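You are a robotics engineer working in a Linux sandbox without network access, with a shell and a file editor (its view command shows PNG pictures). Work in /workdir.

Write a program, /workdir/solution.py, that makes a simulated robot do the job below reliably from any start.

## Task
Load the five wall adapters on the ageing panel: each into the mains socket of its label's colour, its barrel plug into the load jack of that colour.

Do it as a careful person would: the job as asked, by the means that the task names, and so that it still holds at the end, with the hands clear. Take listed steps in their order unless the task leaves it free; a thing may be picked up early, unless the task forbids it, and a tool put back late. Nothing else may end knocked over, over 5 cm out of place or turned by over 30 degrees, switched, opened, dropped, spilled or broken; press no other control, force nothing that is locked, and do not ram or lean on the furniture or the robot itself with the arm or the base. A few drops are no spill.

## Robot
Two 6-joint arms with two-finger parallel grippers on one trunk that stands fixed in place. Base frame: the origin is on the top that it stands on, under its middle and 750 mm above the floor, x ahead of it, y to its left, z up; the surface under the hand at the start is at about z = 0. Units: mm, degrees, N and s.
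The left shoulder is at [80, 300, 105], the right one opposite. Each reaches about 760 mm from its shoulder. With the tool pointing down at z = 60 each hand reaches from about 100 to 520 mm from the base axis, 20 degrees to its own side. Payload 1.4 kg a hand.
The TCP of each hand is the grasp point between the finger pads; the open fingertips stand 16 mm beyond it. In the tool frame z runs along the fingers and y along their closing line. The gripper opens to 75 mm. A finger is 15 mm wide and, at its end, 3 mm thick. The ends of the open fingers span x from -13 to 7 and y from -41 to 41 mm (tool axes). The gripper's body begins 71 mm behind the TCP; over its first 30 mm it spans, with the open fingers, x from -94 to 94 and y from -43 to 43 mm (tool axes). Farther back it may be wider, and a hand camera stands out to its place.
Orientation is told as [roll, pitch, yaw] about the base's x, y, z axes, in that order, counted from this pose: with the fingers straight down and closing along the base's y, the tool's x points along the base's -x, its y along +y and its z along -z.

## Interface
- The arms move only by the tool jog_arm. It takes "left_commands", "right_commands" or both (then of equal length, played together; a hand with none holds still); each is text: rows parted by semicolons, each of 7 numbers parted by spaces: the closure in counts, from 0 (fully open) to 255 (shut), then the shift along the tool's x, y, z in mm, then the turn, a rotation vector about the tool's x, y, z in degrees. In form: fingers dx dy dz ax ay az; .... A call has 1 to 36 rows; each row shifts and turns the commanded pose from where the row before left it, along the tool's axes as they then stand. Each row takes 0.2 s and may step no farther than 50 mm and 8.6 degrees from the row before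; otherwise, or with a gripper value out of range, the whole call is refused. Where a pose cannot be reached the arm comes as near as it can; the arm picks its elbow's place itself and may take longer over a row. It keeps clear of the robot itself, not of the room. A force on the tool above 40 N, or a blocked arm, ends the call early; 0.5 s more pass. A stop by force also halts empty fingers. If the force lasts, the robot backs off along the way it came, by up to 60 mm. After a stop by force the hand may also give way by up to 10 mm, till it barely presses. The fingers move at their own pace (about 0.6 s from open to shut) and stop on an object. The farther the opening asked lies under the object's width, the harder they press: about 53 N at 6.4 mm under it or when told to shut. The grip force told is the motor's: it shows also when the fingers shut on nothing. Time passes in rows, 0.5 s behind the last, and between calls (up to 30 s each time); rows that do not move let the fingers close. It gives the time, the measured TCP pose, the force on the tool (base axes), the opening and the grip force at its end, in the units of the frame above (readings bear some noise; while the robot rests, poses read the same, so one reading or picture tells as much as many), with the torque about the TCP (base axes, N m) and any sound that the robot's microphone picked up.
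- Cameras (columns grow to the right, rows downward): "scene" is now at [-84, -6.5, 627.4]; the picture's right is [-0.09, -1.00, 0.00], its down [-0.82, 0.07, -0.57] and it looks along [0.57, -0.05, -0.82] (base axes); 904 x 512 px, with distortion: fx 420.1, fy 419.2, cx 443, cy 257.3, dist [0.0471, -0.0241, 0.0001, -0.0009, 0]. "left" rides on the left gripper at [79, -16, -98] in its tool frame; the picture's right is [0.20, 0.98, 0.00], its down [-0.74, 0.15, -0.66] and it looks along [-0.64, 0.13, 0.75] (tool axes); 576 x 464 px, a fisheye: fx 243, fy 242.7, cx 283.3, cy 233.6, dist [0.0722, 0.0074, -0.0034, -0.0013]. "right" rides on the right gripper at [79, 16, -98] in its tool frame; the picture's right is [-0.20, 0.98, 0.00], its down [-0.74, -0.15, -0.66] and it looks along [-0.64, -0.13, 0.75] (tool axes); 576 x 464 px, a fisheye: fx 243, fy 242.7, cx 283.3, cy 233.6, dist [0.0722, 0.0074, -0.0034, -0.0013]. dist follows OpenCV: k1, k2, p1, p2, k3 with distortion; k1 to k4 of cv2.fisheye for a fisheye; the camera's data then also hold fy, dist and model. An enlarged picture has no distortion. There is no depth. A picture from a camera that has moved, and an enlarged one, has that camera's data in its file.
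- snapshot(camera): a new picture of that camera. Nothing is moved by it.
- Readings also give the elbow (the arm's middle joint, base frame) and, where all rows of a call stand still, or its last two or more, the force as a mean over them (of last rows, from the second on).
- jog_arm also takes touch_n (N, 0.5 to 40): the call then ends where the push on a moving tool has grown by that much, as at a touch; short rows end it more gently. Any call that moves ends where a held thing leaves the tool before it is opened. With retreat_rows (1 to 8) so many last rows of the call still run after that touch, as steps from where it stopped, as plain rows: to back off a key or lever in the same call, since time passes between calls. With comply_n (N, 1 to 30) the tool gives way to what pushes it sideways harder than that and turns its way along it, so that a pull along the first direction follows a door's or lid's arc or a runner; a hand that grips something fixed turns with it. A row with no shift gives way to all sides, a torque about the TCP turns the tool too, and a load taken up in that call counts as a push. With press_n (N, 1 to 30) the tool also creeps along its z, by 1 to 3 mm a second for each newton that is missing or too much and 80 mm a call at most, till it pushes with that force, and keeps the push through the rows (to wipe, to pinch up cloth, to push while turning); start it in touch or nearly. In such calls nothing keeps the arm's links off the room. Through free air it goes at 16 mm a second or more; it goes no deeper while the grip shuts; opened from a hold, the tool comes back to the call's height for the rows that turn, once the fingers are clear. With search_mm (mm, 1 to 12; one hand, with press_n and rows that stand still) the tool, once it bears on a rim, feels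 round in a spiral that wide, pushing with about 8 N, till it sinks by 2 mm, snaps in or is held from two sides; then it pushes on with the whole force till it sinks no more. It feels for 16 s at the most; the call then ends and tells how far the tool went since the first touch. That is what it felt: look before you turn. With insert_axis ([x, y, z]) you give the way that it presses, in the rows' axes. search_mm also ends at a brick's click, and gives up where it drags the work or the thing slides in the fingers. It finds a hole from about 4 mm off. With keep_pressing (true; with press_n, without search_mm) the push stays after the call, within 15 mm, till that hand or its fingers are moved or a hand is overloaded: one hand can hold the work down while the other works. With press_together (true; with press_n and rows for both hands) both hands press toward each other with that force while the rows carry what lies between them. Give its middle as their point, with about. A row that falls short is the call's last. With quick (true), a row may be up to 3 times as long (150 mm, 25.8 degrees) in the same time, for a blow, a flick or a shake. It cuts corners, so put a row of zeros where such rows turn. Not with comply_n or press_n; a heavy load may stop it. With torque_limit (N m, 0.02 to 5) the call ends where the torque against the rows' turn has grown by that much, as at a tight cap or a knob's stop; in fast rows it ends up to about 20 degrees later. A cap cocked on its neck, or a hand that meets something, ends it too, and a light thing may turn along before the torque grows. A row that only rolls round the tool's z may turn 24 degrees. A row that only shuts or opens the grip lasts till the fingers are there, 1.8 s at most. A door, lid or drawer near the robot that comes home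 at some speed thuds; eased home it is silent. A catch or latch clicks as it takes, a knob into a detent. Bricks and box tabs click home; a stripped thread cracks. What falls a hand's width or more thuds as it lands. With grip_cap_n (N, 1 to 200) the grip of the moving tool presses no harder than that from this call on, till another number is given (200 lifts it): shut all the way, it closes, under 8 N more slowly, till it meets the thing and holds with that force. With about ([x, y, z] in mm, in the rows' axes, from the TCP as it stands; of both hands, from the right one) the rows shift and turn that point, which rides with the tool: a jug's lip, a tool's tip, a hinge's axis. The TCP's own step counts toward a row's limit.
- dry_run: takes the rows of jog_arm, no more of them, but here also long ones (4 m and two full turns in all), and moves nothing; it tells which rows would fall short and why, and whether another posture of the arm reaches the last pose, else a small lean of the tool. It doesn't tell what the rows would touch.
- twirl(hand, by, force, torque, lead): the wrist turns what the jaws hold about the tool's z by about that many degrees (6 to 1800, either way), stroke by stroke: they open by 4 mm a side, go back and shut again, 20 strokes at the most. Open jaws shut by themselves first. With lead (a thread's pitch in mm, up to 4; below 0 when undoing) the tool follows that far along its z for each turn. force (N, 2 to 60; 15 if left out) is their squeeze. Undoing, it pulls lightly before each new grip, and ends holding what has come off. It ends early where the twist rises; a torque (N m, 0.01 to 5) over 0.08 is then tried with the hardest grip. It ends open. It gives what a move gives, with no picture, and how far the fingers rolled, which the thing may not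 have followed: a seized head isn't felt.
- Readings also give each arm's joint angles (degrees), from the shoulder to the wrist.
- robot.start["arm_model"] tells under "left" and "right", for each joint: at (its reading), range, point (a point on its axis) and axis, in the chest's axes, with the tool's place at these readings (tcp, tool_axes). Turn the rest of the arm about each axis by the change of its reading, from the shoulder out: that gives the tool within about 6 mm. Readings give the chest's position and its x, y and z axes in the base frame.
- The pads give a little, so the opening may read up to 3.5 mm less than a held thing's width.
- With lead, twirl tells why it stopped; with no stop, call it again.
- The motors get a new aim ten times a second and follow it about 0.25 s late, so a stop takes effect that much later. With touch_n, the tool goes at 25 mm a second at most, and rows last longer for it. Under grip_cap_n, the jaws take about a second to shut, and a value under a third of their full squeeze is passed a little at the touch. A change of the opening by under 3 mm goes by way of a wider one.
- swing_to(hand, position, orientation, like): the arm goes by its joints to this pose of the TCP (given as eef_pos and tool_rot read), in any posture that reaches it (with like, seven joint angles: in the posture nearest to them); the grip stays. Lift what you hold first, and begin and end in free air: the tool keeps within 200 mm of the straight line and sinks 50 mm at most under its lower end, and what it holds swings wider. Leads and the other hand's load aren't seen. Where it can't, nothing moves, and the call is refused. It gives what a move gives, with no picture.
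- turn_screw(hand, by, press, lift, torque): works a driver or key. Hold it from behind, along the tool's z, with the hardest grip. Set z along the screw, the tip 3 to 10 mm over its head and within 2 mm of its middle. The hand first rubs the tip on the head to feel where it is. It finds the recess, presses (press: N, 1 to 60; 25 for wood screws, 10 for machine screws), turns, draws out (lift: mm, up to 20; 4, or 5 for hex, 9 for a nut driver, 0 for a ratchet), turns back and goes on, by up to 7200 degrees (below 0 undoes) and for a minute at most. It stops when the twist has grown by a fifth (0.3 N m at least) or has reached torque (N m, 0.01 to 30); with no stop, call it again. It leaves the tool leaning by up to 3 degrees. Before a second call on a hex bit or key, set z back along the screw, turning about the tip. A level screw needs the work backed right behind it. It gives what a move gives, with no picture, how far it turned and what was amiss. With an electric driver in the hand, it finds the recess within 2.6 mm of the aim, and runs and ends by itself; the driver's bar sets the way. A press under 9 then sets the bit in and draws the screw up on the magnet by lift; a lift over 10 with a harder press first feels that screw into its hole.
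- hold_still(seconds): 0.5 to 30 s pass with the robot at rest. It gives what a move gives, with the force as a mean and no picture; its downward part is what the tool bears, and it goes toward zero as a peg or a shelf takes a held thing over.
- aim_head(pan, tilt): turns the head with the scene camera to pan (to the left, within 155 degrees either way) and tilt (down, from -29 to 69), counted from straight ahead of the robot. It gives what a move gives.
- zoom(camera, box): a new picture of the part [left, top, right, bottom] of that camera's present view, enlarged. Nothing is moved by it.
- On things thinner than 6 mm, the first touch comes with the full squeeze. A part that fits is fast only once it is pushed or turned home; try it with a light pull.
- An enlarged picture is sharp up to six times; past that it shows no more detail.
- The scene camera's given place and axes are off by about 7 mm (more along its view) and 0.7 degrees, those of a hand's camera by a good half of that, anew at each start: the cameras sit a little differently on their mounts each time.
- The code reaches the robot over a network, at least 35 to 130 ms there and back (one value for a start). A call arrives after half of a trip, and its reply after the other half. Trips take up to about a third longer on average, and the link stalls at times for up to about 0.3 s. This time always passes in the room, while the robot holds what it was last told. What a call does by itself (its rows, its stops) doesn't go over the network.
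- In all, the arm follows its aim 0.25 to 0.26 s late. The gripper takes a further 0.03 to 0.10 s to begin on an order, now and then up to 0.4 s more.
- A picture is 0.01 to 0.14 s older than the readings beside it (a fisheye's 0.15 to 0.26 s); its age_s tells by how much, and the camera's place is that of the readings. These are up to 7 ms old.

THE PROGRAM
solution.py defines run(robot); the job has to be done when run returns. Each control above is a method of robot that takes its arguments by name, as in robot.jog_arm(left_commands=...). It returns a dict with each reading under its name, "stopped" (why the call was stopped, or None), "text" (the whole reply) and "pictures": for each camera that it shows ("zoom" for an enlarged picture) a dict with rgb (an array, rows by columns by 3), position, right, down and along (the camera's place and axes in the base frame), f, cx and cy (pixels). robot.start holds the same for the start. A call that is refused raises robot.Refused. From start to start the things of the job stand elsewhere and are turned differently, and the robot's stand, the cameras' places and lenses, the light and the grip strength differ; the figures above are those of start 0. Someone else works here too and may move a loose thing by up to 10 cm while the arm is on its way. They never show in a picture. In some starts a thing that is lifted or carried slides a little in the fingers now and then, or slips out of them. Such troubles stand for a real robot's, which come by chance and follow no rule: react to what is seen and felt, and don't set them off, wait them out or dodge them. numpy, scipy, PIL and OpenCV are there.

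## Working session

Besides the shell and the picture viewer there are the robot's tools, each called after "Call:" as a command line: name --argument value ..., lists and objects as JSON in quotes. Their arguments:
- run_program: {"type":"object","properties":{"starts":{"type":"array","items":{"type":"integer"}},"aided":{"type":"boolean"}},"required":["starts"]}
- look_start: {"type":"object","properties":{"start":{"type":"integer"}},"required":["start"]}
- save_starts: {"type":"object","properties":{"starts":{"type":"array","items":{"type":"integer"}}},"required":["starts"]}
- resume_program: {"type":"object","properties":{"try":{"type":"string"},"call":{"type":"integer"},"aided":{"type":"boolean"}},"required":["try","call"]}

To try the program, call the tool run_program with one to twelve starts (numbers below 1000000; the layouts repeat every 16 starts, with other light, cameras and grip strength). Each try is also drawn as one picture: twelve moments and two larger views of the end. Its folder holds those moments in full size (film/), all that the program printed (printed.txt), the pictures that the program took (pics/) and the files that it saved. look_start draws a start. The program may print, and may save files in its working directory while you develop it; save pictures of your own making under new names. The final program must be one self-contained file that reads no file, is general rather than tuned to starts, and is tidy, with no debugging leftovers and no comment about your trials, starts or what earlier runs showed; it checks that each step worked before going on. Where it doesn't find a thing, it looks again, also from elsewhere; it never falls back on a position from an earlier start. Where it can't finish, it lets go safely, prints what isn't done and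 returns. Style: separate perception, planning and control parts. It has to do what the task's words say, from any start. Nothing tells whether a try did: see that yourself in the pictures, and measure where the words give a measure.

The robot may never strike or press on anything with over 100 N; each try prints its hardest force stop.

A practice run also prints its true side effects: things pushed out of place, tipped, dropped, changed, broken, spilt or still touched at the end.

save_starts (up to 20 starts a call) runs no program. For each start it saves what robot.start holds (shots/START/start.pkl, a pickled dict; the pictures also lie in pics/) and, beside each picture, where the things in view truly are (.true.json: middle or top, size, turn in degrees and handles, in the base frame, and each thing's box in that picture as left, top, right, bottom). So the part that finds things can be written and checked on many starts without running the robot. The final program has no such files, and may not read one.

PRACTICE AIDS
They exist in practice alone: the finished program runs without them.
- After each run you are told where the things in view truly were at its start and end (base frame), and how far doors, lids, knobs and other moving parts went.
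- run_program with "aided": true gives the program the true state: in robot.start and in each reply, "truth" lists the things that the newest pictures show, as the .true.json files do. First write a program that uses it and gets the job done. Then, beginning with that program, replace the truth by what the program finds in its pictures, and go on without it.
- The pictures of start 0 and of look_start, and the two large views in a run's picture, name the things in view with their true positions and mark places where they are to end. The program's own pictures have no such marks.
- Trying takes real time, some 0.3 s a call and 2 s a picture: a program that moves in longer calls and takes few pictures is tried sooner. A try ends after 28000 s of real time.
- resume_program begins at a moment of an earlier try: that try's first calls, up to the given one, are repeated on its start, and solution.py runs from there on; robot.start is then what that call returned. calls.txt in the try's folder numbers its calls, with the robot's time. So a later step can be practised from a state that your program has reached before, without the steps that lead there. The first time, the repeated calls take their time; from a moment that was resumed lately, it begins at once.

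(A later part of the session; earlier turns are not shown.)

```bash
cd /workdir; ls; ls work work/src; cat work/build.py; cat work/src/a_geometry.py work/src/b_pictures.py
```

```text
pics
runs
shots
solution.py
start0
work
work:
__pycache__
a.png
an4.pkl
an4.py
an6.pkl
an6.py
an6b.pkl
an6b.py
an6c.py
an6d.py
b.png
ba.pkl
ba.py
build.py
dev.py
final.py
geo.py
kin.py
m0.png
m1.png
m2.png
m3.png
mont.py
plot.py
prog.py
proxy.py
src
t_scene.py

work/src:
a_geometry.py
b_pictures.py
c_parts.py
d_scene.py
e_control.py
import glob,re,sys
src=''.join(open(f).read() for f in sorted(glob.glob('/workdir/work/src/*.py')))
dev=src+'''

TRACE=[True]
def trace(*a):
    if TRACE[0]: print('  ',*a)
np.set_printoptions(precision=2,suppress=True,linewidth=200)
'''
open('/workdir/work/prog.py','w').write(dev)
final=''.join(l for l in src.splitlines(True) if not l.strip().startswith('trace('))
open('/workdir/work/final.py','w').write(final.rstrip()+'\n')
"""Load five wall adapters, and their barrel plugs, on the ageing panel.

The arms' own readings are centimetres off and the holes leave about a millimetre, so everything is
measured against the panel. Poses are 4 x 4 matrices in the bench frame: its origin lies on the
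bench under the middle of the panel's face, x runs into the panel, y to the left and z up.
Units are mm, degrees and N.
"""
import copy
import itertools
from dataclasses import dataclass

import cv2
import numpy as np
from numpy.linalg import inv, norm
from scipy.spatial.transform import Rotation


# ==================================================================================================
# Geometry
# ==================================================================================================

X, Y, Z = np.eye(3)


def pose_at(position, roll=0.0, pitch=0.0, yaw=0.0):
    pose = np.eye(4)
    pose[:3, :3] = Rotation.from_euler("xyz", [roll, pitch, yaw], degrees=True).as_matrix()
    pose[:3, 3] = position
    return pose


def angles_of(pose):
    return Rotation.from_matrix(pose[:3, :3]).as_euler("xyz", degrees=True)


def from_twist(twist):
    """The pose for a shift and a rotation vector."""
    pose = np.eye(4)
    pose[:3, :3] = cv2.Rodrigues(np.radians(twist[3:]))[0]
    pose[:3, 3] = twist[:3]
    return pose


def twist_between(start, end):
    """The shift and rotation vector that lead from one pose to another, in the first one's axes."""
    step = inv(start) @ end
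    return np.r_[step[:3, 3], Rotation.from_matrix(step[:3, :3]).as_rotvec(degrees=True)]


def blend(start, end, share):
    return start @ from_twist(share * twist_between(start, end))


def shifted(pose, shift):
    pose = pose.copy()
    pose[:3, 3] += shift
    return pose


def carry_points(pose, points):
    return np.asarray(points, float) @ pose[:3, :3].T + pose[:3, 3]


def lattice(*axes):
    return np.array(list(itertools.product(*axes)), float)


def ramp(value, low, high):
    return np.clip((value - low) / (high - low), 0.0, 1.0)


# ==================================================================================================
# The things of the job
# ==================================================================================================

COLOURS = ("red", "yellow", "green", "blue", "white")  # the panel's fields, from left to right
SOCKET_PITCH = 114.0
SOCKET_HEIGHT = 42.0
PRINT_PITCH = 113.25  # the printed fields lie a little closer together than the sockets
PANEL_HEIGHT = 78.0
PANEL_HALF_LENGTH = 295.0


@dataclass(frozen=True)
class Kind:
    """A part's shape. Its frame lies on its axis at the colour mark; x points to the contacts."""
    name: str
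    half_width: float
    half_height: float
    tail: float      # x at which the lead leaves
    face: float      # x of the face that comes home on the panel
    tip: float       # x of the contacts' ends
    socket_y: float  # its socket, from the middle of the field
    pinch: tuple     # where the fingertips' lowest corner goes
    tilt: float      # the hand's lean that keeps the flared fingers off the panel


ADAPTER = Kind("adapter", 18.0, 13.0, -43.0, 31.0, 50.0, 22.0, (-6.0, 0.0, -7.0), 25.0)
PLUG = Kind("barrel plug", 5.5, 5.5, -20.5, 14.5, 24.5, -30.0, (-2.0, 0.0, -4.2), 35.0)


@dataclass(frozen=True)
class Part:
    colour: str
    kind: Kind

    def __str__(self):
        return f"{self.colour} {self.kind.name}"

    @property
    def seat(self):
        """Its pose when it is pushed home."""
        y = (2 - COLOURS.index(self.colour)) * SOCKET_PITCH + self.kind.socket_y
        return pose_at([-self.kind.face, y, SOCKET_HEIGHT])

    @property
    def partner(self):
        """The part at the other end of its lead."""
        return Part(self.colour, PLUG if self.kind is ADAPTER else ADAPTER)


PARTS = [Part(colour, kind) for kind in (ADAPTER, PLUG) for colour in COLOURS]


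# ==================================================================================================
# Perception: pictures
# ==================================================================================================

class Picture:
    """A camera picture with its lens, and the camera's pose as far as it is known."""

    def __init__(self, data, balance):
        self.rgb = cv2.GaussianBlur(data["rgb"] * balance.astype(np.float32), (0, 0), 0.7)
        self.size = np.array(self.rgb.shape[1::-1])
        self.focal = np.array([data["f"], data.get("fy", data["f"])])
        self.centre = np.array([data["cx"], data["cy"]])
        self.model, self.dist = data.get("model"), data.get("dist")
        self.pose = pose_at(data["position"])
        axes = np.column_stack([data["right"], data["down"], data["along"]])
        self.pose[:3, :3] = Rotation.from_matrix(axes).as_matrix()

    def seen_from(self, pose):
        other = copy.copy(self)
        other.pose = pose
        return other

    def through_lens(self, local):
        """Pixels of points that are given in the camera's own axes."""
        if self.model == "fisheye":
            radius = np.maximum(norm(local[..., :2], axis=-1), 1e-9)
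            angle = np.arctan2(radius, local[..., 2])
            bend = np.polyval(np.r_[self.dist[::-1], 1.0], np.minimum(angle, 1.5) ** 2)
            flat = local[..., :2] * (angle * bend / radius)[..., None]
        else:
            flat = local[..., :2] / np.maximum(local[..., 2:], 1e-3)
            if self.model == "radial":
                square = np.minimum((flat ** 2).sum(-1, keepdims=True), 2.5)
                flat = flat * (1 + square * (self.dist[0] + square * self.dist[1]))
        return flat * self.focal + self.centre

    def project(self, points):
        return self.through_lens(carry_points(inv(self.pose), points))

    def holds(self, pixels, margin=3):
        inside = np.all((pixels > margin) & (pixels < self.size - 1 - margin), axis=-1)
        if self.model == "fisheye":
            inside &= norm(pixels - self.centre, axis=-1) < 0.49 * self.size[0]
        return inside

    def box_around(self, points, least):
        """The box [left, top, right, bottom] that holds the points, or None if they aren't in view."""
        pixels = self.project(points)
        middle = (pixels.min(0) + pixels.max(0)) / 2
        half = np.maximum(np.ptp(pixels, axis=0), least) / 2
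        low, high = np.maximum(middle - half, 0), np.minimum(middle + half, self.size)
        return [int(v) for v in (*low, *high)] if np.all(high - low > 20) else None


def white_balance(rgb):
    """Gains that make a picture's prevailing colour, the bench's, grey."""
    pixels = rgb.reshape(-1, 3)[::7].astype(float)
    pixels = pixels[pixels.min(1) > 40]
    return 1 / np.median(pixels / pixels.mean(1, keepdims=True), axis=0)


def sample(image, pixels, smoothness=cv2.INTER_LINEAR):
    """The image's values at an array of pixel positions; zero outside it."""
    count, row = pixels[..., 0].size, 1024
    grid = np.resize(pixels.astype(np.float32), (count // row + 1, row, 2))
    values = cv2.remap(image, grid, None, smoothness).reshape(-1, *image.shape[2:])
    return values[:count].reshape(pixels.shape[:-1] + image.shape[2:])


def colourfulness(rgb, colour):
    """How surely each pixel has this colour, from 0 to 1; any neutral pixel passes for white."""
    red, green, blue = np.moveaxis(rgb / (rgb.sum(-1, keepdims=True) + 25), -1, 0)
    excess = {"red": red - green - np.maximum(green - blue, 0),
              "yellow": np.minimum(red, green) - blue - 0.5 * abs(red - green),
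              "green": green - np.maximum(red, blue),
              "blue": np.minimum(blue - green, (blue - red) / 2)}
    if colour == "white":
        return 1 - ramp(np.max(list(excess.values()), axis=0), 0.04, 0.09)
    return ramp(excess[colour], 0.03, 0.12)


# ==================================================================================================
# Perception: fitting known outlines to the edges in pictures
# ==================================================================================================

PAINT = {"red": (1, -0.7, -0.3), "yellow": (0.5, 0.5, -1), "green": (-0.7, 1, -0.3),
         "blue": (-1, 0, 1), "white": (0.3, 0.4, 0.3)}  # mixes of R, G and B that rise with a colour


def edge(start, end, inward, colour, count):
    """Points of an outline: each with its edge's direction, the way into the colour and the paint."""
    along = np.subtract(end, start) / norm(np.subtract(end, start))
    return [(point, along, inward, PAINT[colour]) for point in np.linspace(start, end, count)]


def rectangle(middle, across, along, colour, corner, counts):
    """The outline of a coloured rectangle with the given half sides, short of its corners."""
    rows = []
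    for out, side, count in ((across, along, counts[0]), (along, across, counts[1])):
        reach = side * (1 - corner / norm(side))
        for sign in (1, -1):
            rim = middle + sign * out
            rows += edge(rim - reach, rim + reach, -sign * out / norm(out), colour, count)
    return rows


def carry_outline(pose, outline):
    moved = outline.copy()
    moved[:, :3] = outline[:, :3] @ pose[:3, :3].T
    moved[:, 0] += pose[:3, 3]
    return moved


@dataclass
class Fit:
    pose: np.ndarray
    matched: int  # outline points that lie on an edge in the last picture
    share: float  # their share of the points in view


def find_edges(picture, outline, reach):
    """Looks across each outline point, up to reach mm, for the edge at which its paint begins.

    Gives the edges' pixels, their normals, the pixels per mm and a weight, 0 where none is found.
    """
    points, along, inward, paint = np.moveaxis(outline, 1, 0)
    pixels = picture.project(points)
    tangent = picture.project(points + 0.1 * along) - pixels
    tangent /= norm(tangent, axis=1, keepdims=True) + 1e-12
    normal = tangent[:, ::-1] * [-1, 1]
    normal *= np.sign(((picture.project(points + 0.1 * inward) - pixels) * normal).sum(1))[:, None]
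    scale = picture.focal[0] / norm(points - picture.pose[:3, 3], axis=1)
    window = np.clip(reach * scale, 1.5, 60)

    steps = np.arange(-np.ceil(window.max()) - 1, np.ceil(window.max()) + 1.1, 0.5)
    line = pixels[:, None] + steps[:, None] * normal[:, None]
    spacing = np.clip(0.15 * scale, 1, 2)[:, None, None] * tangent[:, None]
    colours = np.mean([sample(picture.rgb, line + k * spacing, cv2.INTER_CUBIC) for k in (-1, 0, 1)], 0)
    profile = (colours * paint[:, None]).sum(-1)
    slope, steps = profile[:, 2:] - profile[:, :-2], steps[1:-1]
    nearness = np.maximum(1 - 0.6 * (steps / window[:, None]) ** 2, 0)
    peak = np.clip((slope * nearness).argmax(1), 1, len(steps) - 2)
    before, top, after = (slope[np.arange(len(peak)), peak + k] for k in (-1, 0, 1))
    offset = steps[peak] + 0.25 * (before - after) / np.minimum(before - 2 * top + after, -1e-6)
    found = picture.holds(pixels) & (top > 4) & (top >= before) & (top >= after)
    weight = np.where(found, ramp(top, 2, 12), 0)
    return pixels + np.where(found, offset, 0)[:, None] * normal, normal, scale, weight


def fit_outline(pictures, outline, guess, spread, reaches):
    """The pose that lays the outline on the pictures' edges.

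    spread tells how far the guess may be off along and about each of its own axes.
    """
    stiffness = np.diag(1 / np.square(spread))
    twist = np.zeros(6)

    def misses(trial):
        points = carry_points(guess @ from_twist(trial), outline[:, 0])
        pixels = np.concatenate([picture.project(points) for picture in pictures])
        return ((pixels - edges) * normal).sum(1)

    for reach in reaches:
        placed = carry_outline(guess @ from_twist(twist), outline)
        found = [find_edges(picture, placed, reach) for picture in pictures]
        edges, normal, scale, weight = (np.concatenate(column) for column in zip(*found))
        noise = np.maximum(0.4, 0.1 * scale)
        for tolerance in (0.6, 0.3, 0.15):
            miss = misses(twist)
            slopes = np.column_stack([(misses(twist + 0.01 * e) - miss) / 0.01 for e in np.eye(6)])
            trust = weight / noise ** 2 / (1 + (miss / np.maximum(tolerance * reach * scale, noise)) ** 2)
            weighted = slopes.T * trust
            twist -= np.linalg.solve(weighted @ slopes + stiffness, weighted @ miss + stiffness @ twist)

    pose = guess @ from_twist(twist)
    matched = int(((weight > 0) & (abs(misses(twist)) < 2.5 * noise))[-len(outline):].sum())
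    in_view = pictures[-1].holds(pictures[-1].project(carry_points(pose, outline[:, 0]))).sum()
    return Fit(pose, matched, matched / max(in_view, 1))


# ==================================================================================================
# Perception: where a camera stands, from the panel's print; where the fingers are, from their outline
# ==================================================================================================

def field_middle(colour):
    return (2 - COLOURS.index(colour)) * PRINT_PITCH - 0.15


def panel_outline():
    rows = []
    for colour in COLOURS:
        middle = np.array([0, field_middle(colour), SOCKET_HEIGHT])
        rows += rectangle(middle - 1.68 * Z, 51.83 * Y, 31.8 * Z, colour, 6, (10, 16))
        rows += rectangle(middle + [20.89, 0, 36.16], 51.83 * Y, 14.41 * X, colour, 6, (4, 10))
        for angle in np.radians(np.arange(0, 360, 30)):
            out = np.array([0, np.cos(angle), np.sin(angle)])
            rows.append((middle + [0, -29.71, -0.09] + 7.97 * out, np.cross(X, out), out, PAINT[colour]))
    return np.array(rows, float)


PANEL_OUTLINE = panel_outline()
FIELD_PAINTED = np.vstack([lattice([0], [-45, -11], [28, 42]), lattice([0], [0, 20, 40], [65]),
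                           lattice([20], [-40, 40], [PANEL_HEIGHT])])
FIELD_BARE = np.vstack([lattice([0], [-56, 56], [25, 55]), lattice([0], [-29, 8, 35], [42]),
                        lattice([0], [-30, 30], [3, PANEL_HEIGHT])])


def best_panel_view(picture, cameras):
    """Of these camera poses, the one from which the coloured fields fall where the picture has them."""
    soft = cv2.GaussianBlur(picture.rgb, (0, 0), 1.5)
    to_camera = inv(np.array(cameras))
    score = 0
    for colour in COLOURS[:4]:
        likeness = cv2.GaussianBlur(colourfulness(soft, colour), (0, 0), 1.5)
        for points, sign in ((FIELD_PAINTED, 1), (FIELD_BARE, -1)):
            local = (points + field_middle(colour) * Y) @ to_camera[:, :3, :3].transpose(0, 2, 1)
            score += sign * sample(likeness, picture.through_lens(local + to_camera[:, None, :3, 3])).mean(1)
    return cameras[int(np.argmax(score))]


def locate_camera(pictures, guess, spread, reaches):
    """The pose of the camera that took the pictures, or None if too little of the panel shows."""
    fit = fit_outline([picture.seen_from(np.eye(4)) for picture in pictures],
                      carry_outline(inv(guess), PANEL_OUTLINE), np.eye(4), np.repeat(spread, 3), reaches)
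    trace("fix", fit.matched, round(fit.share, 2))
    return guess @ inv(fit.pose) if fit.matched >= 70 and fit.share > 0.3 else None


def search_scene_camera(picture):
    """Finds the panel anywhere on the bench in a picture whose pose is given in the base frame."""
    panel = pose_at([450, 0, 0])
    for shifts, turns in ((np.arange(-200, 201, 10), np.arange(-12, 13, 3)), (np.arange(-12, 13, 3), np.arange(-3, 3.1))):
        steps = [from_twist([x, y, 0, 0, 0, turn]) for x, y, turn in lattice(shifts, shifts, turns)]
        camera = best_panel_view(picture, inv(panel @ np.array(steps)) @ picture.pose)
        panel = picture.pose @ inv(camera)
    return locate_camera([picture], camera, (15, 1.5), (8, 5, 3))


def search_hand_camera(picture, guess):
    """Locates a hand camera whose guessed pose may be many degrees off."""
    for turns, rolls, depths in ((np.arange(-15, 15.1, 1.5), (-8, -4, 0, 4, 8), (-20, 0, 20)),
                                 (np.arange(-2, 2.1, 0.5), (-3, -1.5, 0, 1.5, 3), (-12, -6, 0, 6, 12))):
        steps = [from_twist(twist) for twist in lattice([0], [0], depths, turns, turns, rolls)]
        guess = best_panel_view(picture, guess @ np.array(steps))
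    return locate_camera([picture], guess, (30, 8), (8, 6, 4, 2, 1))


FINGER_CORNER = np.array([6.5, 0.0, 15.5])  # the fingertips' corner on the camera's side, in tool axes


def finger_outline(width):
    rows = []
    for side in (1, -1):
        pad, out = side * width / 2 * Y, side * Y
        rows += edge(pad + [-5, 0, 12.5], pad + [-22, 0, -10], -X, "white", 12)
        rows += edge(pad + 2.7 * out + [7, 0, 12], pad + 5.6 * out + [7, 0, -9], out, "white", 12)
        rows += edge(pad + out + FINGER_CORNER, pad + 1.6 * out + FINGER_CORNER, X + Z, "white", 6)
    return np.array(rows, float)


def locate_fingers(pictures, mount, width):
    """The camera's true place in the tool frame, from pictures of the open fingers on changing ground."""
    backdrop = pictures[0].seen_from(mount)
    backdrop.rgb = np.max([picture.rgb.max(-1) for picture in pictures], axis=0)[..., None].repeat(3, -1)
    outline = finger_outline(width)
    shifts = lattice(np.arange(-12, 12.1), np.arange(-12, 12.1), np.arange(-12, 13, 3)) @ mount[:3, :3].T
    outside, inside = (sample(np.log(backdrop.rgb[..., 0] + 5),
                              backdrop.project(outline[:, 0] + depth * outline[:, 2] + shifts[:, None]))
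                       for depth in (1.5, -1.5))
    guess = pose_at(shifts[np.minimum(outside - inside, 0.5).mean(1).argmax()])
    fit = fit_outline([backdrop], outline, guess, (5, 5, 5, 0.3, 0.3, 0.3), (2, 1.5, 1))
    trace("fingers", round(fit.share, 2), twist_between(np.eye(4), fit.pose))
    return inv(fit.pose) @ mount if fit.share > 0.6 else None
```

```bash
cd /workdir; cat work/src/c_parts.py work/src/d_scene.py work/src/e_control.py; cat work/proxy.py; cat solution.py
```

```text
# ==================================================================================================
# Perception: adapters and barrel plugs
# ==================================================================================================

def mark_outline(part):
    """The outline of an adapter's label, or of the upper side of a plug's ring."""
    if part.kind is ADAPTER:
        return np.array(rectangle(13.15 * Z, 14 * Y, 21 * X, part.colour, 1.5, (20, 14)), float)
    section = [([0, y, 5.6], Y) for y in np.linspace(-2.2, 2.2, 9)]
    for angle in np.radians([-60, -45, -30, -15, 15, 30, 45, 60]):
        out = np.array([0, np.sin(angle), np.cos(angle)])
        section.append(([0, 2.5 * np.sign(angle), 2.5] + 3.1 * out, np.cross(X, out)))
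    return np.array([(point + 4 * end * X, along, -end * X, PAINT[part.colour])
                     for end in (1, -1) for point, along in section], float)


class TopView:
    """Pictures taken from one place, laid out on a level plane at one pixel a millimetre."""

    def __init__(self, pictures, low, high, height):
        self.eye, self.low, self.height = pictures[0].pose[:3, 3], np.asarray(low, float), height
        xs, ys = np.meshgrid(np.arange(low[0], high[0]), np.arange(low[1], high[1]))
        plane = np.dstack([xs, ys, np.full(xs.shape, height)])
        self.rgb = np.zeros(plane.shape, np.float32)
        self.free = np.zeros(xs.shape, np.uint8)
        for picture in pictures:
            pixels = picture.project(plane)
            shown = picture.holds(pixels, 1)
            density = picture.focal[0] / norm(plane.mean((0, 1)) - self.eye)
            self.rgb[shown] = sample(cv2.GaussianBlur(picture.rgb, (0, 0), 0.3 * density), pixels[shown])
            self.free[shown] = 1
        self.shade = np.log(np.maximum(self.rgb.max(-1), 0) + 8)
        self.cover(lattice([0, 100], [-PANEL_HALF_LENGTH - 25, PANEL_HALF_LENGTH + 25], [0, 30]))

    def project(self, points):
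        rays = points - self.eye
        return self.eye[:2] + rays[..., :2] * (self.height - self.eye[2]) / rays[..., 2:] - self.low

    def cover(self, corners):
        """Rules out what lies behind a body with these corners."""
        cv2.fillConvexPoly(self.free, cv2.convexHull(self.project(corners).astype(np.int32)), 0)

    def likeness(self, colour):
        likeness = colourfulness(self.rgb, colour) * self.free
        if colour == "white":
            bench = cv2.medianBlur((self.shade * 40).astype(np.uint8), 91) / np.float32(40)
            likeness *= ramp(self.shade - bench, -0.1, 0.5)
        return likeness.astype(np.float32)

    def spots(self, likeness, size, count):
        """The middles of the most telling patches of about this size."""
        soft = cv2.GaussianBlur(likeness, (0, 0), size / 3)
        peaks = (soft >= cv2.dilate(soft, np.ones((size, size), np.uint8))) & (soft > 0.15)
        rows, columns = np.nonzero(peaks)
        order = np.argsort(-soft[rows, columns])[:count]
        return np.column_stack([columns, rows])[order] + self.low


def adapter_score(mark, shade):
    """A label with large type at its front, on a dark body that has a dark tail."""
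    label = np.vstack([lattice([-18, -9, 0, 9, 18], [-12, 12], [13]), lattice([-8, 1, 18.5], [-5, 5], [13])])
    body = lattice([-25, 25], [-11, -4, 4, 11], [13])
    beside = lattice([-16, -5, 5, 16], [-16.5, 16.5], [13])
    large_type = lattice([6, 9, 12, 15], np.linspace(-10, 10, 9), [13])
    tail = lattice([-41, -38, -35], [0], [0])
    shape = mark(label).mean(-1) - mark(np.vstack([body, beside])).mean(-1)
    contrast = ramp(shade(label).mean(-1) - shade(body).mean(-1), -0.2, 0.6)
    type_ahead = shade(large_type).std(-1) - shade(large_type * [-1, 1, 1] - 3 * X).std(-1)
    tail_behind = (shade(tail + 10 * Y) + shade(tail - 10 * Y)).mean(-1) / 2 - shade(tail).mean(-1)
    ink_ahead = mark(large_type).std(-1) - mark(large_type * [-1, 1, 1] - 3 * X).std(-1)
    heading = ramp(type_ahead + ink_ahead, -0.15, 0.15) + ramp(tail_behind, 0, 0.6)
    return shape * contrast * (0.7 + 0.15 * heading)


def plug_score(mark, shade):
    """A ring with a thick dark body ahead of it and a slim dark tail behind."""
    ring = lattice([-2.5, 0, 2.5], [-3, 0, 3], [5.5])
    body = lattice([7, 10, 13], [-3, 0, 3], [5.5])
    tail = lattice([-18, -14, -10], [0], [1])
    beside_body = lattice([6, 12], [-10, 10], [2])
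    beside_ring = lattice([0], [-11, 11], [2])
    beside_tail = lattice([-19, -15], [-7.5, 7.5], [0])
    ahead = lattice([20, 28], [-4, 0, 4], [4])
    dark = shade(body).mean(-1)
    shape = mark(ring).mean(-1) - 0.7 * mark(np.vstack([body, beside_ring, beside_ring, tail])).mean(-1)
    contrasts = (ramp(shade(ring).mean(-1) - dark, 0, 1.5),
                 ramp(shade(beside_body) - dark[..., None], 0, 0.8).mean(-1),
                 ramp(shade(ahead) - dark[..., None], 0, 0.8).mean(-1),
                 ramp(shade(beside_tail) - shade(tail).mean(-1, keepdims=True), 0, 0.8).mean(-1))
    return shape * (0.2 + 0.2 * sum(contrasts))


def detect(view, part):
    """The rough pose of a part that lies level with its mark in the view's plane, or None."""
    score, size, least = (adapter_score, 25, 0.45) if part.kind is ADAPTER else (plug_score, 7, 0.3)
    likeness = view.likeness(part.colour)
    spots = view.spots(likeness, size, 20 if part.colour == "white" else 4)
    if not len(spots):
        return None
    height = view.height - part.kind.half_height
    places = np.column_stack([spots, np.zeros(len(spots))])
    for shifts, turns in (((-1.5, 0, 1.5), np.arange(-180, 180, 10)), (np.arange(-3, 3.1), np.arange(-8, 9, 2))):
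        places = (places[:, None] + lattice(shifts, shifts, turns)).reshape(-1, 3)
        heading = np.exp(1j * np.radians(places[:, 2:]))

        def pixels(points):
            flat = places[:, :1] + 1j * places[:, 1:2] + heading * (points[:, 0] + 1j * points[:, 1])
            return view.project(np.dstack([flat.real, flat.imag, np.broadcast_to(height + points[:, 2], flat.shape)]))

        scores = score(lambda points: sample(likeness, pixels(points)),
                       lambda points: sample(view.shade, pixels(points)))
        places = places[np.argsort(-scores)[:6]]
    x, y, yaw = places[0]
    trace("detect", str(part), places[0], round(float(scores.max()), 2))
    return pose_at([x, y, height], yaw=yaw) if scores.max() > least else None


def body_corners(kind, pose, margin=0.0):
    return carry_points(pose, lattice([kind.tail + 12 - margin, kind.face + margin],
                                      np.array([-1, 1]) * (kind.half_width + margin),
                                      [-kind.half_height, kind.half_height]))


class SceneCamera:
    """The camera on the head: it finds the panel, and gives the overview of the bench."""

    def __init__(self, robot):
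        self.robot = robot
        self.balance = white_balance(robot.start["pictures"]["scene"]["rgb"])
        self.view = self.bench_from_base = None

    def aim(self, pan, tilt):
        """Turns the head and looks for the panel; tells whether it is there."""
        self.robot.aim_head(pan=pan, tilt=tilt)
        self.robot.hold_still(seconds=0.5)
        picture = Picture(self.robot.snapshot(camera="scene")["pictures"]["scene"], self.balance)
        camera = search_scene_camera(picture)
        if camera is not None:
            self.view = picture.seen_from(camera)
            camera = locate_camera(self.close_ups([0, 40], [-290, 0, 290], PANEL_HEIGHT), camera, (10, 1), (4, 2, 1))
        if camera is None:
            return False
        self.view.pose = camera
        panel, eye = picture.pose @ inv(camera), picture.pose[:3, 3]
        on_bench = eye + (panel[:3, 3] - eye) * eye[2] / (eye[2] - panel[2, 3])
        self.bench_from_base = inv(pose_at(on_bench, yaw=angles_of(panel)[2]))
        return True

    def close_ups(self, xs, ys, height):
        """Enlarged pictures of the strips of bench between these ys."""
        boxes = [self.view.box_around(lattice(xs, [a - 10, b + 10], [0, height]), 60) for a, b in zip(ys, ys[1:])]
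        replies = [self.robot.zoom(camera="scene", box=box) for box in boxes if box]
        return [Picture(reply["pictures"]["zoom"], self.balance).seen_from(self.view.pose) for reply in replies]


# ==================================================================================================
# Control: an arm's kinematics, and their calibration from what its camera sees
# ==================================================================================================

FINGERS_DOWN = np.diag([-1.0, 1.0, -1.0, 1.0])  # the tool's axes at roll, pitch and yaw 0
JOINTS = [0, 1, 3, 4, 5, 6]                     # the readings' third joint doesn't exist


class Chain:
    """An arm's joints. flaws holds a small twist for each joint's mounting, and one for the tool."""

    def __init__(self, model, chest):
        self.at = np.array(model["at"])[JOINTS]
        self.limits = np.array(model["range"])[JOINTS]
        self.axes = np.array(model["axis"])[JOINTS]
        self.links = np.diff(np.vstack([np.array(model["point"])[JOINTS], model["tcp"]]), axis=0, prepend=0)
        self.tool = np.eye(4)
        self.tool[:3, :3] = Rotation.from_matrix(np.transpose(model["tool_axes"])).as_matrix()
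        self.chest = chest
        self.set_flaws(np.zeros((7, 6)))

    def set_flaws(self, flaws):
        self.flaws = flaws
        self.mountings = [shifted(from_twist(flaw), link) for flaw, link in zip(flaws, self.links)]

    def frames(self, joints):
        """The frame at each joint, before it turns, and that at the TCP."""
        frames = [self.chest @ self.mountings[0]]
        for axis, angle, mounting in zip(self.axes, joints - self.at, self.mountings[1:]):
            frames.append(frames[-1] @ from_twist(np.concatenate([np.zeros(3), angle * axis])) @ mounting)
        return np.array(frames)

    def hand(self, joints):
        return self.frames(joints)[-1] @ self.tool

    def jacobian(self, joints):
        """The hand's twist, in its own axes, for one degree of each joint."""
        frames = self.frames(joints)
        hand = frames[-1] @ self.tool
        axes = (frames[:-1, :3, :3] @ self.axes[..., None])[..., 0]
        shifts = np.radians(np.cross(axes, hand[:3, 3] - frames[:-1, :3, 3]))
        return np.hstack([shifts @ hand[:3, :3], axes @ hand[:3, :3]]).T

    def solve(self, hand, joints):
        """The joint angles, near the given ones, that bring the hand as near to this pose as can be."""
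        for _ in range(25):
            miss = twist_between(self.hand(joints), hand)
            if norm(miss) < 0.01:
                break
            slopes = self.jacobian(joints)
            step = np.linalg.solve(slopes.T @ slopes + 1e-4 * np.eye(6), slopes.T @ miss)
            joints = joints + step * min(1.0, 20 / abs(step).max())
        return joints

    def leeway(self, hand):
        """By how many degrees the joints stay clear of their ends at this pose; below 0 out of reach."""
        joints = self.solve(hand, self.at)
        if norm(twist_between(self.hand(joints), hand)) > 1:
            return -90.0
        stretched_elbow = 25
        return min((joints - self.limits[:, 0]).min(), (self.limits[:, 1] - joints).min(),
                   joints[2] - stretched_elbow)

    def calibrate(self, sightings):
        """Finds the flaws that best explain pairs of joint readings and seen hand poses."""
        spread = np.tile([0.5, 0.5, 0.5, 0.3, 0.3, 0.3], (7, 1))
        spread[:6, 3:] += 2.5 * abs(self.axes)
        spread[0, :3], spread[6, 3:] = (12, 12, 3), 1.0
        noise = np.array([0.8, 0.8, 0.8, 0.25, 0.25, 0.25])
        for _ in range(2):
            rows, misses = [np.diag(1 / spread.ravel())], [-(self.flaws / spread).ravel()]
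            for joints, seen in sightings:
                frames = self.frames(joints)
                hand = frames[-1] @ self.tool
                local = inv(hand) @ frames
                axes = local[:, :3, :3].transpose(0, 2, 1)
                levers = np.radians(np.cross(local[:, None, :3, 3], axes))
                slopes = np.block([[axes, np.zeros_like(axes)], [levers, axes]])
                rows.append((slopes.reshape(-1, 6) / noise).T)
                misses.append(twist_between(hand, seen) / noise)
            step = np.linalg.lstsq(np.vstack(rows), np.concatenate(misses), rcond=None)[0]
            self.set_flaws(self.flaws + step.reshape(7, 6))


# ==================================================================================================
# Control: moving an arm and looking with its camera
# ==================================================================================================

FULL_OPENING = 75.0
MOST_ROWS = 36
JOINT_STIFFNESS = np.radians([75e3, 75e3, 75e3, 9.5e3, 9.5e3, 9.5e3])  # N mm a degree
WIGGLE = np.array([0.9, 1.6, 1.9, 1.9, 1.8, 1.6])  # degrees that break each joint's friction


class Setback(Exception):
    """A step didn't work; the job takes stock and tries again."""


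class Arm:
    def __init__(self, robot, side, bench_from_base):
        self.robot, self.side = robot, side
        self.outward = 1 if side == "left" else -1
        chest = pose_at(robot.start["chest position"])
        self.nominal = Chain(robot.start["arm_model"][side], chest)
        self.chain = Chain(robot.start["arm_model"][side], bench_from_base @ chest)
        self.read(robot.start)
        self.command = self.reading  # what the motors aim at, as far as it is known
        self.opening = FULL_OPENING
        self.balance = white_balance(robot.start["pictures"][side]["rgb"])
        self.view = Picture(robot.start["pictures"][side], self.balance)
        self.mount = inv(self.reading) @ self.view.pose
        self.sightings = []          # joint readings with the camera's seen pose
        self.leftover = np.zeros(6)  # what the calibration doesn't explain of the last sighting

    def read(self, reply):
        def value(name):
            return reply[f"{self.side}_{name}"]

        self.reading = pose_at(value("eef_pos"), *value("tool_rot")) @ FINGERS_DOWN
        self.joints = self.nominal.solve(self.reading, np.array(value("joint angles"))[JOINTS])
        self.width = value("width")

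    def correction(self, joints):
        """The last sighting's leftover, fading with the distance from where it was made."""
        if not self.sightings:
            return np.eye(4)
        return from_twist(self.leftover * np.exp(-(norm(joints - self.sightings[-1][0]) / 40) ** 2))

    @property
    def hand(self):
        return self.chain.hand(self.joints) @ self.correction(self.joints)

    def joints_for(self, hand, near):
        joints = self.chain.solve(hand, near)
        return self.chain.solve(hand @ inv(self.correction(joints)), joints)

    def rows(self, path):
        """The rows of jog_arm that lead the command through these joint angles, and its pose after each."""
        closure = round(255 * (1 - self.opening / FULL_OPENING))
        rows, poses = [], [self.command]
        for joints in path:
            start, end = poses[-1], self.nominal.hand(joints)
            twist = twist_between(start, end)
            count = int(max(norm(twist[:3]) / 45, norm(twist[3:]) / 8)) + 1
            for k in range(1, count + 1):
                poses.append(blend(start, end, k / count))
                rows.append(f"{closure} " + " ".join(f"{v:.4f}" for v in twist_between(*poses[-2:])))
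        return rows, poses[1:]

    def play(self, path):
        rows, poses = self.rows(path)
        for first in range(0, len(rows), MOST_ROWS):
            batch = rows[first:first + MOST_ROWS]
            reply = self.robot.jog_arm(**{f"{self.side}_commands": ";".join(batch)})
            self.read(reply)
            self.command = poses[first + len(batch) - 1]
            if reply["stopped"] or "out of reach" in reply["text"]:
                trace(reply["text"])
                self.command = self.reading
                raise Setback(f"the {self.side} arm was held up: {reply['stopped'] or 'out of reach'}")

    def path_through(self, hands, pace):
        """Joint angles along straight lines through the hand poses, one for each pace mm."""
        path, start = [self.joints], self.hand
        for end in hands:
            twist = twist_between(start, end)
            count = int(max(norm(twist[:3]), 4 * norm(twist[3:])) / pace) + 1
            for k in range(1, count + 1):
                path.append(self.joints_for(blend(start, end, k / count), path[-1]))
            start = end
        return path[1:]

    def move(self, *hands, pace=25):
        path = self.path_through(hands, pace)
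        self.play(path + path[-1:])

    def wiggle(self, joints):
        """A turn of all joints at once that leaves the TCP where it is."""
        shifts = self.nominal.jacobian(joints)[:3]
        still = np.eye(6) - np.linalg.pinv(shifts) @ shifts
        choices = (lattice([1], *[[1, -1]] * 5) * WIGGLE) @ still
        return choices[(abs(choices) / WIGGLE).min(1).argmax()]

    def strain(self, joints, force):
        """How far the soft joints must be aimed past these angles for the hand to push with this force."""
        local = force @ self.chain.hand(joints)[:3, :3]
        return np.degrees(local @ self.chain.jacobian(joints)[:3]) / JOINT_STIFFNESS

    def settle(self, hand, force=None, size=1.0, rows=12, arrival=0.3):
        """Goes a short way and comes to rest exactly: a dying wiggle frees the joints of their friction.

        With a force, the hand is expected to meet something there and to push on it that hard.
        """
        start = self.nominal.solve(self.command, self.joints)
        end = self.joints_for(hand, self.joints)
        wiggle = size * self.wiggle(end)
        if force is not None:
            end = end + self.strain(end, force)
        self.play([start + (end - start) * ramp(k, 0, arrival * rows) + wiggle * (-1) ** k * ramp(k, rows, 1)
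                   for k in range(1, rows + 2)])
        if force is None:
            self.command = blend(self.command, self.reading, 0.7)

    def set_opening(self, opening):
        self.opening = opening
        self.play([self.nominal.solve(self.command, self.joints)] * 3)

    def snapshot(self):
        return Picture(self.robot.snapshot(camera=self.side)["pictures"][self.side], self.balance)

    def look(self):
        """Takes a picture and learns from the panel in it where the hand truly is; tells if it could."""
        self.view = self.snapshot()
        guess = self.hand @ self.mount
        camera = locate_camera([self.view], guess, (3, 1), (6, 3, 1.5, 1)) if len(self.sightings) > 3 else None
        if camera is None:
            camera = search_hand_camera(self.view, guess)
        self.view.pose = guess if camera is None else camera
        if camera is not None:
            trace("look", self.side, twist_between(self.hand, camera @ inv(self.mount)))
            self.sightings = [old for old in self.sightings if norm(old[0] - self.joints) > 6]
            self.sightings.append((self.joints, camera))
            self.learn()
        return camera is not None

    def learn(self):
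        hands = [(joints, camera @ inv(self.mount)) for joints, camera in self.sightings]
        self.chain.calibrate(hands)
        self.leftover = twist_between(self.chain.hand(hands[-1][0]), hands[-1][1])

    def close_up(self, points):
        """An enlarged picture of these points from where the arm last looked."""
        box = self.view.box_around(points, 90)
        if box is None:
            raise Setback(f"the {self.side} camera doesn't show what it should")
        reply = self.robot.zoom(camera=self.side, box=box)
        return Picture(reply["pictures"]["zoom"], self.balance).seen_from(self.view.pose)


import pickle,time,traceback
class Proxy:
    def __init__(s,robot):
        s._r=robot; s.start=robot.start; s.Refused=robot.Refused; s.log=[('start',{},s._slim(robot.start))]; s.truth={}; s.last=robot.start
    def _slim(s,r):
        r=dict(r); r['pictures']={c:{k:v for k,v in p.items() if k!='rgb'} for c,p in r['pictures'].items()}; return r
    def __getattr__(s,n):
        f=getattr(s._r,n)
        def g(**kw):
            try: r=f(**kw)
            except Exception as e:
                s.log.append((n,kw,{'refused':str(e),'pictures':{}})); print('REFUSED',n,e); raise
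            s.log.append((n,kw,s._slim(r)))
            if 'time' in r: s.last=r
            if r['pictures']:
                for t in r.get('truth') or []: s.truth[t['name']]=t
            return r
        return g
    def save(s): pickle.dump(s.log,open('log.pkl','wb'))
def wrap(robot,fn):
    import prog
    p=Proxy(robot); t=time.time()
    prog.trace=lambda *a: print(f'  [{len(p.log)-1}]',*a)
    try: fn(p)
    except Exception: print(traceback.format_exc())
    finally: p.save(); print(f'real {time.time()-t:.0f}s cpu {time.process_time():.0f}s')
import sys; sys.path.insert(0,'/workdir/work')
import proxy,prog
from prog import *
def test(robot):
    sc=SceneCamera(robot); print(sc.aim(0,56)); print('BASE',inv(sc.bench_from_base)[:3,3],angles_of(sc.bench_from_base))
    ps=sc.close_ups([-300,10],[-480,-160,160,480],60)
    import pickle; pickle.dump((sc.view.pose,sc.balance),open('cam.pkl','wb'))
    for side in('left','right'):
        a=Arm(robot,side,sc.bench_from_base); o=a.outward; a.look(); views=[a.view]
        for x,y,z,t,w in((-70,200,125,35,0),(-140,230,140,15,-25),(-130,60,130,40,15),(-40,0,135,15,0),(-80,120,115,25,-35)):
            a.move(pose_at([x,o*y,z],0,-t,o*w)@FINGERS_DOWN); a.look(); views.append(a.view)
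        m=locate_fingers(views,a.mount,a.width)
        a.move(pose_at([-40,o*320,150],0,-10,0)@FINGERS_DOWN)
    print('.\n'*300)
def run(robot): proxy.wrap(robot,test)
```

View /workdir/start0/pics/000_scene.png

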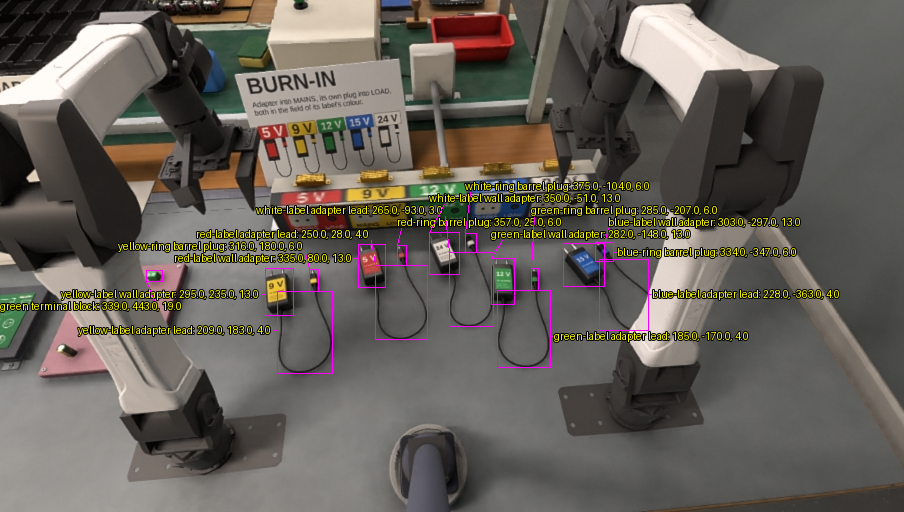

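```bash
cd /workdir; ls runs/008_start11 runs/008_start11/pics; cat work/t_scene.py; cat work/mont.py; python3 work/mont.py work/a.png 3 0 runs/008_start11/pics/00[678]_zoom.png runs/008_start5/pics/00[678]_zoom.png
```

```text
runs/008_start11:
calls.txt
cam.pkl
film
film.png
log.pkl
pics
printed.txt
solution.py

runs/008_start11/pics:
000_left.json
000_left.png
000_right.json
000_right.png
000_scene.json
000_scene.png
003_scene.json
003_scene.png
004_zoom.json
004_zoom.png
005_zoom.json
005_zoom.png
006_zoom.json
006_zoom.png
007_zoom.json
007_zoom.png
008_zoom.json
008_zoom.png
009_left.json
009_left.png
011_left.json
011_left.png
014_left.json
014_left.png
016_left.json
016_left.png
018_left.json
018_left.png
021_left.json
021_left.png
023_right.json
023_right.png
026_right.json
026_right.png
028_right.json
028_right.png
030_right.json
030_right.png
from prog import *
import pickle,json,time
TRACE[0]=False
for s in range(16):
    st=pickle.load(open(f'../shots/{s}/start.pkl','rb')); d=st['pictures']['scene']
    tr={x['name']:x for x in json.load(open(f'../shots/{s}/pics/000_scene.true.json'))['things']}
    t=time.time();p=Picture(d,white_balance(d['rgb'])); cam=search_scene_camera(p); B=p.pose@inv(cam); t1=time.time()-t
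    out=[]
    for side in('left','right'):
        h=Picture(st['pictures'][side],white_balance(st['pictures'][side]['rgb'])); c=search_hand_camera(h,inv(B)@h.pose)
        out.append(None if c is None else np.round(twist_between(inv(B)@h.pose,c),1))
    t2=time.time()-t-t1
    E=[]
    for k,n,o in((ADAPTER,'-label wall adapter',3.5),(PLUG,'-ring barrel plug',2)):
        v=TopView([p.seen_from(cam)],(-330,-480),(20,480),2*k.half_height)
        for c in COLOURS:
            q=detect(v,Part(c,k))
            if q is None: E.append('none');continue
            if k is ADAPTER: A=dict(globals().get('A',{}),**{c:q})
            e=carry_points(B@q,[o,0,0])-tr[c+n]['centre']; E.append(f"{e[0]:.0f},{e[1]:.0f},{angles_of(B@q)[2]-tr[c+n]['yaw']-90:.0f}")
    print(s,B[:3,3].round(),angles_of(B).round(1),*out,f'{t1:.1f} {t2:.1f} {time.time()-t-t1-t2:.1f}\n     ',*E)
import sys, cv2, numpy as np
def mont(files,out,cols=2,h=None,labels=None):
    ims=[cv2.imread(f) if isinstance(f,str) else f for f in files]
    if h: ims=[cv2.resize(i,(int(i.shape[1]*h/i.shape[0]),h),interpolation=cv2.INTER_AREA) for i in ims]
    H=max(i.shape[0] for i in ims);W=max(i.shape[1] for i in ims)
    rows=(len(ims)+cols-1)//cols
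    M=np.zeros((H*rows,W*cols,3),np.uint8)
    for k,i in enumerate(ims):
        i=i.copy()
        lab=labels[k] if labels else (files[k].split('/')[-1] if isinstance(files[k],str) else '')
        cv2.putText(i,lab,(4,14),0,0.45,(0,255,255),1)
        M[k//cols*H:k//cols*H+i.shape[0],k%cols*W:k%cols*W+i.shape[1]]=i
    cv2.imwrite(out,M)
if __name__=='__main__':
    mont(sys.argv[4:],sys.argv[1],int(sys.argv[2]),int(sys.argv[3]) or None)
```

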